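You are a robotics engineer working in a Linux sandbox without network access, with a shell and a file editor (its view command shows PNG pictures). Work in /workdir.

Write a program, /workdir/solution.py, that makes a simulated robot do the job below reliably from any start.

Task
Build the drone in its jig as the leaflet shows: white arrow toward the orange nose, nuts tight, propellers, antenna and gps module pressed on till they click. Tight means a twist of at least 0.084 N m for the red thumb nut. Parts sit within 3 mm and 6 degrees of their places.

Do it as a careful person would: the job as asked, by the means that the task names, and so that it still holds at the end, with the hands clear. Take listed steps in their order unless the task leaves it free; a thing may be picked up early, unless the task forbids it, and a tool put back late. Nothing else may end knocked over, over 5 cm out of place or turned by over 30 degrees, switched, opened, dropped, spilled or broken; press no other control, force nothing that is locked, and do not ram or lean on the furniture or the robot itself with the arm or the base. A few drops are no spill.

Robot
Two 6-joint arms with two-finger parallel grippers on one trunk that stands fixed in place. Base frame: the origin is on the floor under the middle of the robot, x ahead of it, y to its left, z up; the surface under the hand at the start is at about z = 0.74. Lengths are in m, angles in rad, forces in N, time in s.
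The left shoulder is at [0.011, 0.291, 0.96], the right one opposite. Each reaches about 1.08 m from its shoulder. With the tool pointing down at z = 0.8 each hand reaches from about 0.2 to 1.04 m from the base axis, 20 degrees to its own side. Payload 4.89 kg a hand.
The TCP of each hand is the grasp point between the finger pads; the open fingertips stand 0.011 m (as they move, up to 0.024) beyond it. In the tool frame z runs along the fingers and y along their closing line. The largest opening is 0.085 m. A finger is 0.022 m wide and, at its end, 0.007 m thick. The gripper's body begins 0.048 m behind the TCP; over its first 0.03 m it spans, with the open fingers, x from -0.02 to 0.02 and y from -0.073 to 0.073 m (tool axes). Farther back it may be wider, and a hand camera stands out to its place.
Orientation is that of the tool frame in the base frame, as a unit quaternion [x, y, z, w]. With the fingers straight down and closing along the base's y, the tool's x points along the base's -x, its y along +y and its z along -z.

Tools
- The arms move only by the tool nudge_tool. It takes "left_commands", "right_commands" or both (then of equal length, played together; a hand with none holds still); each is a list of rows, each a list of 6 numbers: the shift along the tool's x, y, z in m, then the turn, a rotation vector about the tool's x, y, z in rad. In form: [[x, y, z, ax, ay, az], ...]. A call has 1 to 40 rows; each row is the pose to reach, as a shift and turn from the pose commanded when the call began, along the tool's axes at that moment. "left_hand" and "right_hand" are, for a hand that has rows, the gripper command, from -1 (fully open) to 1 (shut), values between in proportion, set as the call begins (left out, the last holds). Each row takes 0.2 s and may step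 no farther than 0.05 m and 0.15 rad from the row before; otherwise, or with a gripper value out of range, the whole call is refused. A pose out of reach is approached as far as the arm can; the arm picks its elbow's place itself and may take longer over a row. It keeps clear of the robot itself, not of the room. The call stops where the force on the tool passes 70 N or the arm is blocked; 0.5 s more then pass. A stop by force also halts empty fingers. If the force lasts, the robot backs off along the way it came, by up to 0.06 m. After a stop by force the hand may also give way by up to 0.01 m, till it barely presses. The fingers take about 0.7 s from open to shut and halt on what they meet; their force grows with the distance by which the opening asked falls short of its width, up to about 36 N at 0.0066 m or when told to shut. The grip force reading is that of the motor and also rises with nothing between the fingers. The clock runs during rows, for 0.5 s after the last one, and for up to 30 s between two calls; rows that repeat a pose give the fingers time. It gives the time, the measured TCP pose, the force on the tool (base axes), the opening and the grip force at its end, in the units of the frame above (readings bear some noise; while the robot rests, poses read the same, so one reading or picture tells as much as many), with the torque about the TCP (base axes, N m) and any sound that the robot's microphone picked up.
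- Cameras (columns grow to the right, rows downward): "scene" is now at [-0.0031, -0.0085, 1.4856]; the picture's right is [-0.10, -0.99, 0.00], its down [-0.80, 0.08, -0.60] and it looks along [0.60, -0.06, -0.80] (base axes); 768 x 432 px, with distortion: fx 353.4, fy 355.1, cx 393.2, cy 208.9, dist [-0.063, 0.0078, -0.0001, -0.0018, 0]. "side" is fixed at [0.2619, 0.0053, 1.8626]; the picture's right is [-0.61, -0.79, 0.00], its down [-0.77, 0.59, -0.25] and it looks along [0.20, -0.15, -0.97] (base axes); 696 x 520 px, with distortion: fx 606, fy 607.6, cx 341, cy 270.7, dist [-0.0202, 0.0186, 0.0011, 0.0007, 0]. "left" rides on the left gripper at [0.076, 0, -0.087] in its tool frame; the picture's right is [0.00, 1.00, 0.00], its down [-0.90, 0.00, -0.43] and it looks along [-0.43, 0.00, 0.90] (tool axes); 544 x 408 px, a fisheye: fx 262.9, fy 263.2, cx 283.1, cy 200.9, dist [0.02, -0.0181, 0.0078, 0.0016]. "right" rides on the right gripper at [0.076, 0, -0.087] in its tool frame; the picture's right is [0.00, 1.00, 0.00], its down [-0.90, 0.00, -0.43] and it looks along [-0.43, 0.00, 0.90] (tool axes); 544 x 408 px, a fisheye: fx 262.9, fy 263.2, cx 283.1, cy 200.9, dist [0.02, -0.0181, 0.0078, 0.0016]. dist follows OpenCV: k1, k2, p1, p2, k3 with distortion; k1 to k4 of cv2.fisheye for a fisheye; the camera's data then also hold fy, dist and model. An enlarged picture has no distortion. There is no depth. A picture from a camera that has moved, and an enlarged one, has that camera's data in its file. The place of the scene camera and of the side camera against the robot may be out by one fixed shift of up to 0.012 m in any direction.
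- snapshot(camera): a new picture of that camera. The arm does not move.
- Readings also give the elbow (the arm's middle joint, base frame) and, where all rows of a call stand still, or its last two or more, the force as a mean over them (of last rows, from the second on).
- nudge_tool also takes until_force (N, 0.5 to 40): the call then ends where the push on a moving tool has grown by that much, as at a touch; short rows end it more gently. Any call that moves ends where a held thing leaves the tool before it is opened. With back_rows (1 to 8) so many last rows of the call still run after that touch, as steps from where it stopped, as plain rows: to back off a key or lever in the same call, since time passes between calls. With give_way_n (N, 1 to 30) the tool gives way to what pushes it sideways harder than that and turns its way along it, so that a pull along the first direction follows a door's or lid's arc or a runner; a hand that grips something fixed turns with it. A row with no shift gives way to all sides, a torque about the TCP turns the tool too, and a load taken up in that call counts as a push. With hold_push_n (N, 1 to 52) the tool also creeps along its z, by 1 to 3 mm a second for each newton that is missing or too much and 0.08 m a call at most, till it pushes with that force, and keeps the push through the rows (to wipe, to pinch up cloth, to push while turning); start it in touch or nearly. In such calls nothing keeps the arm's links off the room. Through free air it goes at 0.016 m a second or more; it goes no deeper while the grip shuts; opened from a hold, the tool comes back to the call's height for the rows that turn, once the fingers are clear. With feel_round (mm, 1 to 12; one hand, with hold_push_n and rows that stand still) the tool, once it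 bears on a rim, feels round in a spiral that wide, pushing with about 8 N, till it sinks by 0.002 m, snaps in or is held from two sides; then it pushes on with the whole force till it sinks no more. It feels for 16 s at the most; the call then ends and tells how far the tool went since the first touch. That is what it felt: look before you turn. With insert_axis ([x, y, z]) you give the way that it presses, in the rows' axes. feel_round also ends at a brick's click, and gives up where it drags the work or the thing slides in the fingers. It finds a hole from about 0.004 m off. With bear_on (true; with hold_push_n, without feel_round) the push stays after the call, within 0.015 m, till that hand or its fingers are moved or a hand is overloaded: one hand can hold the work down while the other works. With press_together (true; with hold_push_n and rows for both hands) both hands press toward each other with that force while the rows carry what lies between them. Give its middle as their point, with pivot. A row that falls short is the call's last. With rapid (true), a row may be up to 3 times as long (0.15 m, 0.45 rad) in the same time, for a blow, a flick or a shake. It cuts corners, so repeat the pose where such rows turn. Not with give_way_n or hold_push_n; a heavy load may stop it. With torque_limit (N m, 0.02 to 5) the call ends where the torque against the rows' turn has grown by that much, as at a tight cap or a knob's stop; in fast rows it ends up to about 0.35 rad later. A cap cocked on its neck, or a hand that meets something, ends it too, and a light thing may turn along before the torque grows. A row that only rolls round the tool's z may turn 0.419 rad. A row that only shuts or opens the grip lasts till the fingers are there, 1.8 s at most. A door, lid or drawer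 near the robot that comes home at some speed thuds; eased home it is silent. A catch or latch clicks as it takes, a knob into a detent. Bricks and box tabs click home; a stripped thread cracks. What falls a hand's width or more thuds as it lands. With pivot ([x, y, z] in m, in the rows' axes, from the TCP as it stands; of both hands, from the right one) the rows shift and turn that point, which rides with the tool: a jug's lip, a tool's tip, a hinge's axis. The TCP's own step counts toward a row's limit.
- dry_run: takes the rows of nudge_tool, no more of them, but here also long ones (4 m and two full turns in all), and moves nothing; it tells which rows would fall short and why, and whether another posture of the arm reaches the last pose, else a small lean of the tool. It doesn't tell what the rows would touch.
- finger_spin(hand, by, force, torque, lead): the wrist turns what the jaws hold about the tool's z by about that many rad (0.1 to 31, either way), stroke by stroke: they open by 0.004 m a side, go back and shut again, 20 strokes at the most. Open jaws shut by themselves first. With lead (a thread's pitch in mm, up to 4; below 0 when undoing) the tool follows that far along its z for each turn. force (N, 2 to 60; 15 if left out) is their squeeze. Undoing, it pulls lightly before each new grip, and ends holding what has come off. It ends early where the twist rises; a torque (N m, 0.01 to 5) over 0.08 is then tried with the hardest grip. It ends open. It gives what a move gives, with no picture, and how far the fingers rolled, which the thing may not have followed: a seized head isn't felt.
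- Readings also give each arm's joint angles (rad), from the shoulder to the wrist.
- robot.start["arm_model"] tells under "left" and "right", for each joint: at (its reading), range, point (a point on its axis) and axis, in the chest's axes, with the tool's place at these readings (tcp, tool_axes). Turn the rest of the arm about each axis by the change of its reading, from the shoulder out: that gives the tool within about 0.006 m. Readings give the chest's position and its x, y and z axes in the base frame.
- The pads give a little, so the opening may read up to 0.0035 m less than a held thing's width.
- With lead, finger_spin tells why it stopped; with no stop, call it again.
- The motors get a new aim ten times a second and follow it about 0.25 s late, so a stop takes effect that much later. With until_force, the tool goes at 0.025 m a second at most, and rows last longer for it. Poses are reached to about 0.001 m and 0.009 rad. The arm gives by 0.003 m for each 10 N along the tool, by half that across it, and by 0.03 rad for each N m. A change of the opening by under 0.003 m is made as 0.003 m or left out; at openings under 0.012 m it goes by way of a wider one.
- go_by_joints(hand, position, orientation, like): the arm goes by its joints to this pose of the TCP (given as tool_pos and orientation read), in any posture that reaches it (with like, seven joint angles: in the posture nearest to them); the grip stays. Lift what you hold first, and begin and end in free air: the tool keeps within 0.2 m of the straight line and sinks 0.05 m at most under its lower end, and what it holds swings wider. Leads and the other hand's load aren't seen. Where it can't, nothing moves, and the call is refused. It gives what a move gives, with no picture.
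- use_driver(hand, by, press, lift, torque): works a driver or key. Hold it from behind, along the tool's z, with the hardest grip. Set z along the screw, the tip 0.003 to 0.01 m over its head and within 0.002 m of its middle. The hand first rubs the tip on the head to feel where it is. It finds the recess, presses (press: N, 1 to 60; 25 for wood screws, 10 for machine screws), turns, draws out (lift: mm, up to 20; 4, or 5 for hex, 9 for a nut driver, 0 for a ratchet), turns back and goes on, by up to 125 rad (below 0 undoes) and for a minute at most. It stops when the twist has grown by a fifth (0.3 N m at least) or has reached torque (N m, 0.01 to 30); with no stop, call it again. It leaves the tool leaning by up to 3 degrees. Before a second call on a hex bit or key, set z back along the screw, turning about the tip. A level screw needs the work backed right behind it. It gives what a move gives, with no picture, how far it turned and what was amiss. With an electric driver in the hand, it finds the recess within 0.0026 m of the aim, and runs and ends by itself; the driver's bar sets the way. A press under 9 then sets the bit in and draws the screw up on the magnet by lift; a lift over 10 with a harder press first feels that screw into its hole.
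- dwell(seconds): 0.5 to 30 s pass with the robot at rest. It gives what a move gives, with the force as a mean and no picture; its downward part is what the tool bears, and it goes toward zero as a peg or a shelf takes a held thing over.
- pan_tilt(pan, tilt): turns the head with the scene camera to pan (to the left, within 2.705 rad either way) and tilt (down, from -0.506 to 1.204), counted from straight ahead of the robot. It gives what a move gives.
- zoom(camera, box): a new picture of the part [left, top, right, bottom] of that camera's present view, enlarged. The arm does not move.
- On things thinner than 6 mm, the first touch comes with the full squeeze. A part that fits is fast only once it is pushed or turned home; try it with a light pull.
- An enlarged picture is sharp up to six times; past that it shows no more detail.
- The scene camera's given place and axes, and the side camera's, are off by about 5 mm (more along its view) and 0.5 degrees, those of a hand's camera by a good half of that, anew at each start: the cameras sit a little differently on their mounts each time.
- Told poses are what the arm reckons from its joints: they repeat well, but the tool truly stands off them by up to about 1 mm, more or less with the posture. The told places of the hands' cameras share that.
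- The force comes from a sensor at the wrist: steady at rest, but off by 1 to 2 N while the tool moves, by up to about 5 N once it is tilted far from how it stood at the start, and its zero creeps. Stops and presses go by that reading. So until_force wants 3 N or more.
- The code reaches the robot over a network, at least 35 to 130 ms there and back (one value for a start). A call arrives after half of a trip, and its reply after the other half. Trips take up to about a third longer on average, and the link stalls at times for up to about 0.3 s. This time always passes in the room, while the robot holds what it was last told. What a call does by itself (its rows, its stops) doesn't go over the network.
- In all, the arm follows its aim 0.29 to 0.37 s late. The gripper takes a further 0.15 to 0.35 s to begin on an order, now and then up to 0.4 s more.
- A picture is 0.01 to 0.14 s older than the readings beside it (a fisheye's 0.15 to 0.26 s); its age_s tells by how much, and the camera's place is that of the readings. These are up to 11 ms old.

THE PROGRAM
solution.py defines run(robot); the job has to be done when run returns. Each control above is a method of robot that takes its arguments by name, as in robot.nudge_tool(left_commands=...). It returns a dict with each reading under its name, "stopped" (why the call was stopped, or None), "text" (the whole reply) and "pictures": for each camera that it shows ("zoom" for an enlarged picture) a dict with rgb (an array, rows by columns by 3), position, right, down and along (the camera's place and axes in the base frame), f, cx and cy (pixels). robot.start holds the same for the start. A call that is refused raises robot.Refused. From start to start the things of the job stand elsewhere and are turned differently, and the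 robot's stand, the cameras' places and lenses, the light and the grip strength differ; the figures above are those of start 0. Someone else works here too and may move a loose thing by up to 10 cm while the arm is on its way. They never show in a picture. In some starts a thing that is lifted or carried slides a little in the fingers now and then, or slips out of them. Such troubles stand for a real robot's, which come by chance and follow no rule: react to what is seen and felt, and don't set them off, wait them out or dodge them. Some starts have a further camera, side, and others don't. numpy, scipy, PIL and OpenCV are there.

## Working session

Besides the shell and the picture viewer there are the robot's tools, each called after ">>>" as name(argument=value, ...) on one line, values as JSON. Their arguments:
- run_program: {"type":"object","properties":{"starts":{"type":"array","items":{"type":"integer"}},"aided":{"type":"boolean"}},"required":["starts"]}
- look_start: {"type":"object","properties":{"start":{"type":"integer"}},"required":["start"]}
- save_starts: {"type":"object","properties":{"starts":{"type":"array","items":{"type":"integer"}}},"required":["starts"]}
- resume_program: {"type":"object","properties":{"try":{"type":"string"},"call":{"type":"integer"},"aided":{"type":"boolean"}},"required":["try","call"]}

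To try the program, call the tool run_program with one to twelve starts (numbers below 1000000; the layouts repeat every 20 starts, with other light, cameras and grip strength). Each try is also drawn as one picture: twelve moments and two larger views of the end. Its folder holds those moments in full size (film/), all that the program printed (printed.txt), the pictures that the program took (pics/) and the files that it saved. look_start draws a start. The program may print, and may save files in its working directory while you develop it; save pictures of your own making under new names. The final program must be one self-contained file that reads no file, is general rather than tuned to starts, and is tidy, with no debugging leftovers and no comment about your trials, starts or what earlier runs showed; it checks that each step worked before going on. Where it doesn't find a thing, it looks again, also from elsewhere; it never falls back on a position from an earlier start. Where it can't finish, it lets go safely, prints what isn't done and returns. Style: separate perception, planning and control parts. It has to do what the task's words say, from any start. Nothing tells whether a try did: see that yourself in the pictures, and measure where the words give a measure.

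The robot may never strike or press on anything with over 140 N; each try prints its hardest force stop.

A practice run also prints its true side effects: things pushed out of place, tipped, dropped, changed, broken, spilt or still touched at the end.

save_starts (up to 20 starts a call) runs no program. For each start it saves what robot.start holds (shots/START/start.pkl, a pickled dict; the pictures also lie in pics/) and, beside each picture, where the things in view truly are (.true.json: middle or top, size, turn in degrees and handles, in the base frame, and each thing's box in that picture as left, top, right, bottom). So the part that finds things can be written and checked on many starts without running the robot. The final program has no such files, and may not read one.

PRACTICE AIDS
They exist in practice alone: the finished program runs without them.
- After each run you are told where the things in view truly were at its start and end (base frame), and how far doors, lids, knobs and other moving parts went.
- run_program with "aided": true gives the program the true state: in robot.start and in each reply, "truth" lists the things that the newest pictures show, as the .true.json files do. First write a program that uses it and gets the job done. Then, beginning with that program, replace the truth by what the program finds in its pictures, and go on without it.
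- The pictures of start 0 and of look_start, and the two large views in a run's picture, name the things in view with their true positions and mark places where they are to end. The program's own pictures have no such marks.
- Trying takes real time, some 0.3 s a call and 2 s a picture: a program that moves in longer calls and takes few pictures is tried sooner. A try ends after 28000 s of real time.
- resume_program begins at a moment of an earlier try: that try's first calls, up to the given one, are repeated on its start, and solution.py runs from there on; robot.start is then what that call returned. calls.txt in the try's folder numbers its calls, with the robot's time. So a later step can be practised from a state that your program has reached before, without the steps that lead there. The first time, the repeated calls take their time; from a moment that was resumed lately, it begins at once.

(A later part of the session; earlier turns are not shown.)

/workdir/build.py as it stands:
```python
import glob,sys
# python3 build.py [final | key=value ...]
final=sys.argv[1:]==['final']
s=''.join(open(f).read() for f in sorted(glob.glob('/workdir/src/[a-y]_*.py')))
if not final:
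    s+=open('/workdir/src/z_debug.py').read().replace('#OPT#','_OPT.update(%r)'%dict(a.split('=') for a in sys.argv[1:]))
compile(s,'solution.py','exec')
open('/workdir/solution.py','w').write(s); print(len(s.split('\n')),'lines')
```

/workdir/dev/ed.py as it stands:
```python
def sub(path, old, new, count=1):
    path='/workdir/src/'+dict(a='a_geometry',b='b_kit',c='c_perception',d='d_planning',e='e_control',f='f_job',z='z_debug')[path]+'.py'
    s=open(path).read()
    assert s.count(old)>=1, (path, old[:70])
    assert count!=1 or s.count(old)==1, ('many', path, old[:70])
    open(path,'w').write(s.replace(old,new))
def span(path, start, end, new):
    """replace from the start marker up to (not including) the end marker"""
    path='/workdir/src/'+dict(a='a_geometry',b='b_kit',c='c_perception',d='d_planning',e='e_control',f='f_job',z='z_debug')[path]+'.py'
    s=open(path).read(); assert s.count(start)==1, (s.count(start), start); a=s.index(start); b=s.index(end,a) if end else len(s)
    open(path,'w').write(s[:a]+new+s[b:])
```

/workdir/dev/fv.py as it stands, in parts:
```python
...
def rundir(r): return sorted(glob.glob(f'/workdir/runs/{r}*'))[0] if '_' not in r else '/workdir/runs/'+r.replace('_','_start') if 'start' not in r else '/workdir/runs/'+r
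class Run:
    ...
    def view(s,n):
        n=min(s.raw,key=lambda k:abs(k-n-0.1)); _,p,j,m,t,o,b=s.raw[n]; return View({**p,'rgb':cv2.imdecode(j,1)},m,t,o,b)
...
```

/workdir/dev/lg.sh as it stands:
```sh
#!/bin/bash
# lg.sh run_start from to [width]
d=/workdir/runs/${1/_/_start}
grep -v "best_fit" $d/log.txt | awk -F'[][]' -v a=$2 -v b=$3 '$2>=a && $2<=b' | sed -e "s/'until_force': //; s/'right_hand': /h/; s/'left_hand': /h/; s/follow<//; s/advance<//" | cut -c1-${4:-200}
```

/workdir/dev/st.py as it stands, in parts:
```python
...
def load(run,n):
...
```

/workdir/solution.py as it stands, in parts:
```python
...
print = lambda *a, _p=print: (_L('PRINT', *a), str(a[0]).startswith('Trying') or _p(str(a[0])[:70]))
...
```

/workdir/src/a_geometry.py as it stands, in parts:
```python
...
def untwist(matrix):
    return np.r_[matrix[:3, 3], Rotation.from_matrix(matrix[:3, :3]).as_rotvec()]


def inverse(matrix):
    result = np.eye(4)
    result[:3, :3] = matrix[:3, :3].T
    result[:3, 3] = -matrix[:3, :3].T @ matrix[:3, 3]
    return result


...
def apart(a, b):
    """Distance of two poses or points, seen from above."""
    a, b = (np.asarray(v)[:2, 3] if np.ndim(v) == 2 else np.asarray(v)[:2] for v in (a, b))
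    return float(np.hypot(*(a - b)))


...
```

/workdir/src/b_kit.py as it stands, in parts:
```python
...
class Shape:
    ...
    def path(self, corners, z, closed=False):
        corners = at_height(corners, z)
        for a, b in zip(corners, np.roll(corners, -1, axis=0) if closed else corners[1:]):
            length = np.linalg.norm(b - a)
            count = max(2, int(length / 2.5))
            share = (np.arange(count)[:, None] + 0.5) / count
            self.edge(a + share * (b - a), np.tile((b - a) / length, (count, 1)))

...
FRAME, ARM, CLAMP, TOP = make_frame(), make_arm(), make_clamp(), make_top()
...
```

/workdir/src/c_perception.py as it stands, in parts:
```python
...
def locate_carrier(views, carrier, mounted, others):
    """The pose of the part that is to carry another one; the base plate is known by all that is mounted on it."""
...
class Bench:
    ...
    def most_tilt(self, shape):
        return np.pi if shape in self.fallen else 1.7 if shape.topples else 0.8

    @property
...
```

```bash
cd /workdir/dev && cat > c4.py <<'EOF'
from st import *
import collections
for run in sys.argv[1:]:
    R=Run(run); ns=sorted(int(os.path.basename(p)[:-4]) for p in glob.glob(rundir(run)+'/state/*.pkl')); out=[]
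    for f in R.fits:
        if 'line_up' in f['who'] and 'locate_held' not in f['who'] and f['shape'] in ('base plate','top plate','motor arm','tail mount') and 'best_fit' not in f['who']:
            k=max(x for x in ns if x<=f['n']); j,_=load(run,k); b=j['bench']
            car=min((i for i in b.mounted if i.shape.name==f['shape']),key=lambda i:apart(i.pose,f['guess'])); car.pose=f['guess']
            r=locate_carrier([R.view(n) for n in f['views']],car,b.mounted,f['others'])
            e=untwist(inverse(f['pose'])@r.pose)
            out.append(f"{f['n']}{f['shape'][0]}:{f['support']:.2f}>{r.support:.2f}"+(f"[{np.hypot(*e[:2]):.2f}]" if np.hypot(*e[:2])>0.1 else ''))
    print(run,' '.join(out))
EOF
python3 c4.py 018_38 018_26 2>&1 | cut -c1-1500
```

```text
018_38 37b:0.73>0.70 40b:0.76>0.74 58b:0.69>0.66 61b:0.64>0.62 79b:0.72>0.70 99b:0.78>0.75 117b:0.75>0.74 135b:0.79>0.78 154b:0.77>0.78 173b:0.79>0.80 176b:0.79>0.79 198b:0.70>0.69 218b:0.65>0.66 236b:0.58>0.58 279b:0.68>0.67 340b:0.56>0.55 347b:0.23>0.24 350b:0.35>0.35[0.11] 353b:0.32>0.32 356b:0.26>0.26[0.26] 430t:0.86>0.86 450t:1.00>1.00 498m:0.71>0.71 501m:0.71>0.71 522m:0.70>0.70 544m:0.73>0.73 590m:0.74>0.75 593m:0.74>0.76
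018_26 36b:0.76>0.72 54b:0.69>0.66 57b:0.67>0.62 88b:0.68>0.67 91b:0.65>0.68 124b:0.65>0.62 127b:0.65>0.62 145b:0.69>0.68 148b:0.73>0.71 166b:0.74>0.74 185b:0.73>0.74 260b:0.58>0.57 280b:0.56>0.55 335b:0.55>0.54 342b:0.37>0.35 359b:0.50>0.42[0.60] 365b:0.43>0.39[0.18] 384b:0.43>0.41 387b:0.42>0.41 393b:0.44>0.43 412b:0.48>0.48 415b:0.48>0.45 434t:0.84>0.83 454t:0.98>1.00 476m:0.65>0.66 479m:0.67>0.68 499m:0.73>0.70 502m:0.73>0.72 522m:0.75>0.74 525m:0.72>0.70 545m:0.65>0.65 548m:0.69>0.69
```

```bash
cd /workdir/dev && K=0.6 C=4 python3 fv.py 018_20 651p 653 018_34 373p 375 ; ./lg.sh 018_20 648 690 150 | head -40
```

```text
[648] t1040 r set_fingers<hover r1 {h1.0} -> (645.0,-193.4,875.7 y-171.8 l2.2) F[-0.9, -0.4, 0.7] w0.0 
[648] MISHAP the antenna has slipped out of the fingers
[648] PRINT Trying again: the antenna has slipped out of the fingers.
[649] t1042 r free_hands r3  -> (646.8,-193.6,911.1 y-171.8 l2.2) F[-0.6, 0.0, 0.0] w0.0 
[650] t1043 r hover r3 {h-1.0} -> (679.3,-193.4,900.0 y179.9 l0.2) F[-1.3, 0.1, 0.8] w85.3 
[652] t1044 r hover r3 {h-1.0} -> (634.2,-233.0,896.6 y179.9 l0.3) F[-0.7, 0.1, 0.4] w85.3 
[654] t1048 r hover r8 {h-1.0} -> (593.0,-368.3,1090.1 y-180.0 l6.8) F[-0.5, -0.4, 0.6] w85.3 
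[657] t1050 r hover r5  -> (512.1,-497.5,1050.3 y-180.0 l6.8) F[-0.7, 0.1, 0.7] w85.3 
[658] t1053 l hover r7 {h-1.0} -> (591.9,131.8,1090.1 y-180.0 l6.9) F[-0.5, -0.7, 0.2] w85.3 
[660] === antenna right at (692.9,-168.1,757.0 y-6.7 l92.2) cost 23.1 cpu 151 real 2997
[661] t1055 l hover r5  -> (511.9,262.2,1050.6 y-180.0 l6.9) F[-0.1, -0.9, 0.5] w85.3 
[662] t1058 r hover r8  -> (691.8,-166.5,874.3 y-133.8 l0.5) F[-0.8, -0.2, 0.7] w85.3 
[664] t1059 r hover r3  -> (701.6,-223.0,867.9 y-133.8 l0.4) F[-1.0, -0.1, 0.2] w85.3 
[666] t1064 r hover r10  -> (513.2,-498.2,1045.7 y-179.7 l6.7) F[-0.1, 0.5, 0.1] w85.3 
[667] t1067 l travel r13 {h0.393} -> (620.9,-233.8,786.5 y47.4 l60.1) F[-0.4, -2.1, 0.5] w25.5 
[669] t1069 l take r3  -> (627.4,-229.4,783.8 y48.0 l59.8) F[-0.8, -2.4, 0.9] w25.5 
[670] t1070 l take r4 {6} -> (639.4,-218.6,773.8 y47.9 l59.7) F[-0.8, -2.3, 0.9] w25.5 
[671] t1072 l set_fingers<take r1 {h1.0} -> (639.5,-218.7,773.9 y48.0 l59.8) F[-0.8, -2.4, 0.9] w16.1 
[672] t1074 l lift r5 {12} -> (639.3,-218.8,797.6 y48.0 l59.8) F[-0.3, -2.2, 0.6] w16.1 
[672]    plan left mount at [0.0, 0.0, 51.1] side 180 lean 0.55 lift 4.2 cost 18.9 item (691.9,-168.9,758.2 y-22.8 l91.1)
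[673] t1076 l hover r19  -> (646.0,-197.9,824.9 y69.3 l40.0) F[-1.0, -2.0, 1.1] w16.1 
[674]    fit look_at_carrier<bring tail mount v[674] (627.4,-119.0,770.3 y-0.5 l0.9) s1.00 d(-0.13 0.73 -0.32 | 0.2 -1.7 -0.2)
[675] t1080 l travel r16  -> (632.9,-110.7,868.6 y149.7 l30.8) F[0.7, -0.6, -0.1] w16.1 
[677]    fit locate_held<line_up antenna v[677] (649.1,-120.0,797.3 y-30.6 l0.7) s0.60 d(2.36 0.81 0.86 | -0.1 -0.1 -0.0)
[677]    fit line_up<bring tail mount v[674, 676] (627.4,-119.3,770.4 y-0.6 l0.8) s0.96 d(-0.03 -0.29 0.09 | -0.0 -0.0 -0.0)
[678] t1082 l line_up r3  -> (631.0,-110.4,867.7 y149.7 l30.8) F[1.0, -1.0, -0.2] w16.1 
[680]    fit locate_held<line_up antenna v[680] (647.7,-120.0,796.6 y-30.6 l0.3) s0.59 d(0.57 0.01 0.20 | 0.4 -0.9 -0.0)
[680]    fit line_up<bring tail mount v[674, 679] (627.2,-119.6,770.4 y-0.6 l0.8) s0.99 d(-0.15 -0.59 0.10 | -0.0 -0.0 -0.0)
[681] t1084 l line_up r3  -> (631.2,-110.4,867.7 y149.7 l29.6) F[0.3, -1.1, -0.1] w16.1 
[682] t1087 l lower r8 {4} -> (631.1,-110.4,858.2 y149.7 l29.6) F[0.7, -0.7, 0.2] w16.1 
[683] t1088 l lower r3 {8} -> (630.8,-110.2,852.7 y149.7 l29.6) F[0.9, -0.8, 0.3] w16.1 
[684] t1090 l lower r6 {4} -> (630.7,-110.4,846.2 y149.7 l29.6) F[0.8, -0.8, 0.3] w16.1 
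[684]    lower antenna True gap -2.9
[685] t1094 l press_home r17 {28} -> (630.6,-110.4,821.4 y149.7 l29.6) F[0.7, -1.0, 0.2] w16.1 
[686] t1096 l press_home r6 {36} -> (629.9,-110.3,816.3 y149.7 l29.9) F[0.2, -0.3, 5.5] w16.1 
[687] t1098 l press_home r1  -> (629.8,-110.4,816.4 y149.7 l29.6) F[0.7, -0.9, 0.8] w16.1 
[688] t1099 l set_fingers<let_go r1 {h0.433} -> (629.9,-110.8,816.7 y149.6 l29.6) F[1.6, -3.7, 2.0] w24.4 
[689] t1100 l let_go r3  -> (617.3,-102.2,841.5 y149.7 l29.6) F[1.2, -0.8, -0.5] w24.4 
[690]    fit locate_seated<mount antenna v[690] (643.4,-123.7,779.4 y-30.6 l2.2) s0.32 d(-0.53 -4.81 1.72 | -1.0 0.9 0.0)
[690] MISHAP the antenna doesn't sit in its place
```

View /tmp/a.png

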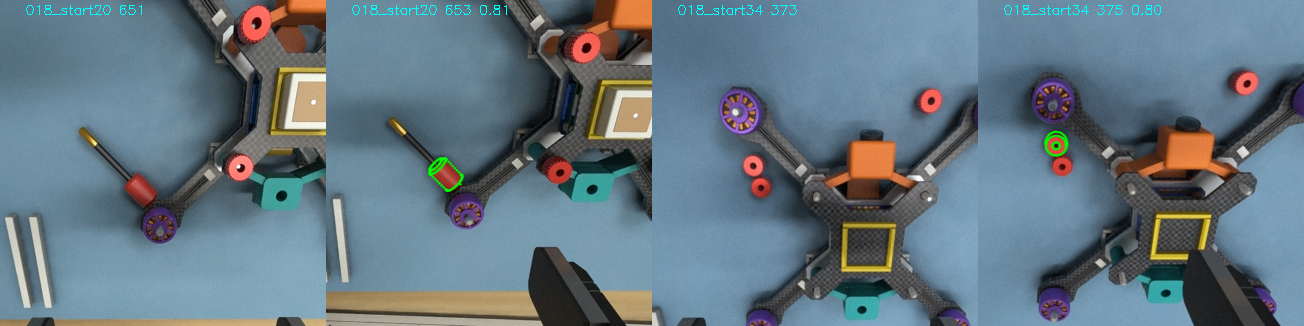

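```bash
cd /workdir/dev && cat > e2.py <<'EOF'
from ed import *
sub('c','''        return np.pi if shape in self.fallen else 1.7 if shape.topples else 0.8
''','''        if shape in self.fallen:
            return np.pi / 2 if shape is CLAMP else np.pi       # the clamp plate is alike on both sides
        return 1.7 if shape.topples else 0.8
''')
EOF
python3 e2.py; sed -i 's/+(f"^{pl.grip.lean}" if pl.grip.lean else '"''"')/+(f"^{np.degrees(lean(pl.grip.tool)):.0f}" if lean(pl.grip.tool)>0.01 else "")/' dry.py; (python3 dry.py 017 1 2 3 4 5 & python3 dry.py 017 7 8 10 11 19; wait) 2>&1 | cut -c1-420
```

```text
1 [795. -72.] 1s moRx31(3) moRx31(5) moL^17x31(7) spR_b(694,-204) moL^9x31(14) clR(5) spL(8,1.0) flR(1) caR(5) taR(3) toR(3) thR(1) thR(1) thR(1) thR(3) gpR(2) anR(2) piR(2) yeL(1) yeR(3) piL^9(5)
2 [693.  79.] 1s moLx31(2) moLx31(2) moLx31(2) thR_b(578,-24) thL_b(566,-60) moLx31(3) clR(3) spR(2) flR(1) caL(4) taR(2) toR(2) thR(1) thL(2) thR(2) thL(2) gpR(1) anR(1) piR(1) yeL(1) yeR(2) piL(2)
3 [695. -65.] 1s moLx31(2) moRx31(3) moLx31(4) thR_b(566,0) moLx31(3) clR(3) spL(7) flR(1) caR(4) taR(1) toR(2) thR(1) thR(1) thL(2) thR(2) gpR(1) anR(1) piR(1) yeL(1) yeR(2) piL(2)
4 [789. -25.] 1s moLx31(3) moLx31(3) moL^9x31(6) thR_b(666,-108) moL^17x31(9) clR(4) spR(2) flR(2) caR(5) taR(3) toR(3) thR(1) thR(1) thR(2) thL(3) gpR(2) anR(2) piR(2) yeL(1) yeR(3) piL(4)
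5 [646.  77.] 1s moLx31(2) moLx31(2) moLx31(6,2.0) moLx61(6) clR(3) spR(2) flR(1) caR(3) taR(1) toR(2) thL(1) thR(1) thR(2) thL(2) gpR(2) anR(1) piR(1) yeL(1) yeR(2) piL(2)
7 [793.  25.] 1s moLx31(2) moLx31(2) moLx31(3) moLx31(16) clR(8) spL^9(9) flR(3) caR(5) taR^9(4) toR(3) thR(1) thR(2) thR(3) thL(4) gpR(2) anR^9(3) piR(1) yeL(1) yeR(4) piL(3)
8 [794.  30.] 1s moLx31(3) moLx31(4) moL^9x31(4) thR_b(682,-68) moL^17x61(14) clR(8) spR(3) flR(3) caR(5) taR^9(4) toR(3) thR(1) thR(2) thR(2) thL(3) gpR(2) anR^9(3) piR(1) yeL(1) yeR^9(4) piL(3)
10 [697. -70.] 1s moLx31(3) moLx31(3) moLx31(3) moLx61(7) clR(3) spR(2) flR(2) caR(4) taR_(633,-240) taL(5) toR(2) thR(1) thR(1) thR(1) thR(1) gpR(2) anR(1) piR(1) yeL(1) yeR(2) piL(2)
11 [744. -15.] 1s moLx31(3) moLx31(3) moRx31(5) thR_b(634,-120) moLx20(10,4.0) clR(4) spR(1) flR(1) caR(4) taR(6) toR(2) thR(1) thR(1) thR(2) thR(2) gpL(3) anR(2) piR(2) yeL(1) yeR(3) piL^29_(684,234) piL(1)
19 [645. -28.] 1s moLx31(2) moRx31(3) moLx8(8,4.0) spR_b(574,-180) moRx61(8) clR(6) spR(3,1.0) flR(2) caR(3) taR(1) toR(1) thR(1) thR(1) thR(1) thR(1) gpR(1) anR(1) piR(1) yeL(1) yeR(1) piL(1)
```

```bash
cd /workdir/dev && ./lg.sh 018_29 190 250 190 | grep -v "fit locate<" | head -60; K=0.5 C=5 python3 fv.py 018_29 200p 202p 212p 225p 229p
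```

```text
[190] t356 r take r3 {6} -> (909.5,-150.2,775.0 y-179.5 l0.4) F[0.3, -0.2, 0.8] w56.5 
[191] t358 r set_fingers<take r1 {h1.0} -> (909.5,-150.1,775.3 y-179.7 l0.4) F[-0.1, -0.4, 0.7] w46.1 
[192] t360 r lift r5 {12} -> (909.3,-150.2,799.2 y-179.7 l0.4) F[-0.1, 0.5, -0.6] w46.1 
[192]    plan right mount at [0.0, 0.0, -4.5] side 180 lean 0.0 lift 0.0 cost 4.6 item (910.0,-150.5,758.4 y0.2 l0.1)
[193] t362 r travel r11  -> (821.9,-11.7,832.5 y-111.0 l0.2) F[0.5, -0.7, 0.3] w46.1 
[193]    DROP clamp plate row 9/13 at (822.1,-11.3,815.6 y69.0 l0.2)
[194] t364 r travel<line_up r4 {h-0.296} -> (794.4,29.4,826.1 y-89.6 l0.2) F[0.6, 0.0, 1.3] w55.4 
[195] t366 r set_fingers<travel r1 {h1.0} -> (791.8,28.8,830.6 y-89.3 l1.2) F[-6.9, -3.3, 9.9] w8.6 
[196] t367 r set_fingers<travel r1 {h1.0} -> (791.8,28.7,830.7 y-89.3 l1.2) F[-7.2, -3.8, 10.1] w8.6 
[196]    DROP failed
[197] t372 r travel r22  -> (797.3,30.3,829.1 y-90.1 l1.6) F[0.8, -0.6, 12.9] w2.5 
[197] MISHAP the clamp plate has slipped out of the fingers
[197] PRINT Trying again: the clamp plate has slipped out of the fingers.
[198] t373 r free_hands r3  -> (796.7,29.7,856.5 y-90.4 l1.1) F[0.9, 0.3, -0.4] w2.5 
[199] t376 r hover r11  -> (716.5,-356.2,1046.5 y-179.8 l7.1) F[0.3, 0.3, 0.4] w2.5 
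[200] t379 l hover r8 {h-1.0} -> (832.7,30.8,899.4 y-179.9 l0.2) F[0.0, -0.4, -0.1] w85.0 
[202] t381 l hover r3 {h-1.0} -> (788.1,71.3,896.4 y-179.9 l0.2) F[0.2, 0.1, -0.2] w85.0 
[204] t385 l hover r8 {h-1.0} -> (795.9,274.5,1089.4 y-180.0 l6.7) F[0.2, 0.1, -0.6] w85.0 
[207] t387 l hover r5  -> (716.8,404.1,1050.6 y179.9 l7.3) F[0.4, -0.3, -0.2] w85.0 
[208] t390 r hover r7 {h-1.0} -> (796.7,-226.2,1089.4 y179.8 l6.8) F[0.5, 0.0, 0.3] w85.0 
[208]    TEXT heard: thud, thud, thud
[210] === clamp plate right at (897.8,-126.5,783.5 y-74.6 l39.4) cost 6.3 cpu 100 real 1034
[211] t401 r hover r7  -> (906.5,-160.4,908.0 y105.7 l0.2) F[0.4, 0.2, 0.5] w85.0 
[213] t403 r hover r3  -> (854.5,-139.4,898.3 y105.3 l0.1) F[0.3, 0.2, 0.2] w85.0 
[214] MISHAP the clamp plate isn't where it was seen
[214] PRINT Trying again: the clamp plate isn't where it was seen.
[215] t408 r free_hands r3  -> (854.5,-139.6,933.8 y105.3 l0.2) F[0.6, 0.5, 0.2] w85.0 
[216] t411 r hover r9 {h-1.0} -> (726.3,-225.6,1090.4 y179.9 l6.8) F[-0.4, -0.3, 0.5] w85.0 
[219] t413 r hover r4  -> (715.9,-355.6,1051.9 y179.9 l6.8) F[0.6, -0.1, 0.3] w85.0 
[220] t415 l hover r6 {h-1.0} -> (725.6,274.3,1090.5 y-180.0 l6.8) F[0.2, -0.2, -0.4] w85.0 
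[222] === clamp plate right at (1021.1,-80.3,788.8 y-39.2 l135.0) cost 50.2 cpu 121 real 1098
[223] t433 l hover r4  -> (716.4,404.0,1051.6 y-180.0 l6.8) F[-0.2, 0.0, -0.2] w85.0 
[224] t435 r hover r8  -> (1001.0,-98.9,905.8 y175.8 l28.7) F[-1.2, -0.9, 1.4] w85.0 
[226] t437 r hover r3  -> (984.8,-138.1,893.1 y177.5 l20.1) F[0.0, -0.1, 0.5] w85.0 
[228] t445 r travel r7 {h0.388} -> (979.6,-161.0,815.2 y-171.5 l46.1) F[-0.5, 0.2, 0.2] w25.6 
[230] t447 r take r3  -> (977.6,-137.5,815.1 y-173.3 l38.4) F[-0.6, -0.1, 0.7] w25.6 
[231] t448 r take r4 {6} -> (982.6,-127.8,799.8 y-173.3 l38.4) F[-0.3, -0.5, 0.7] w25.6 
[232] t450 r set_fingers<take r1 {h1.0} -> (982.5,-127.9,799.7 y-173.3 l38.4) F[0.0, 0.0, 0.6] w0.0 
[233] t451 r set_fingers<take r1 {h0.388} -> (982.5,-127.9,799.7 y-173.3 l38.4) F[0.0, -0.4, 0.2] w25.9 
[233] MISHAP the fingers missed the clamp plate
[233] PRINT Trying again: the fingers missed the clamp plate.
[234] t453 r free_hands r3  -> (973.3,-147.0,827.5 y-173.3 l38.4) F[-0.7, 0.5, -0.1] w25.9 
[235] t455 r hover r9 {h-1.0} -> (856.3,-225.9,1090.3 y-179.7 l6.9) F[0.7, -0.1, 0.2] w85.3 
[238] t458 r hover r5  -> (716.0,-355.4,1050.9 y179.9 l6.9) F[0.6, -0.2, 0.8] w85.3 
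[239] t460 l hover r7 {h-1.0} -> (856.1,273.7,1089.2 y180.0 l7.0) F[0.2, -0.5, -0.6] w85.0 
[241] === clamp plate right at (1019.1,-4.4,759.0 y62.9 l0.0) cost 27.8 cpu 138 real 1197
[242] t473 l hover r5  -> (716.1,404.4,1050.5 y179.9 l6.7) F[0.2, -0.3, 0.1] w85.0 
[243] t476 r hover r9  -> (995.2,-19.0,878.2 y-163.2 l31.3) F[-0.7, -0.8, 0.8] w85.3 
[245] t479 r hover r3  -> (990.4,-65.8,863.4 y-162.7 l26.1) F[-0.4, -0.5, 0.8] w85.3 
[247] t484 r travel r10 {h0.388} -> (983.6,-60.0,861.0 y-146.7 l20.4) F[0.1, -0.3, 0.6] w25.6 
[247] MISHAP nudge_tool was refused: row 1 steps farther than a row can; nothing moved
[247] PRINT Trying again: nudge_tool was refused: row 1 steps farther than a row can; nothing moved.
[248] t486 r free_hands r3  -> (975.1,-68.3,894.0 y-146.7 l20.5) F[-0.3, 0.0, 0.0] w25.6 
[249] t488 r hover r9 {h-1.0} -> (796.6,-225.8,1091.3 y180.0 l6.7) F[0.6, -0.6, 0.0] w85.3 
```

View /tmp/a.png

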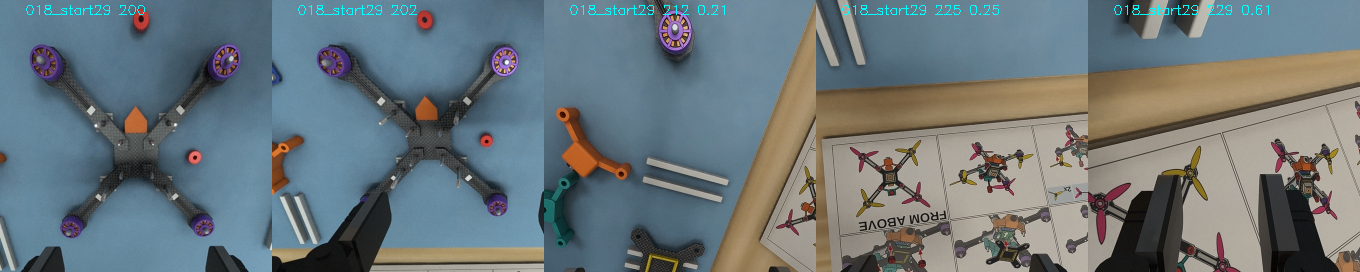

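```bash
cd /workdir && mkdir -p old/v019 && cp src/*.py old/v019/ && python3 build.py drops=0.3 quick=1
```

```text
2204 lines
```

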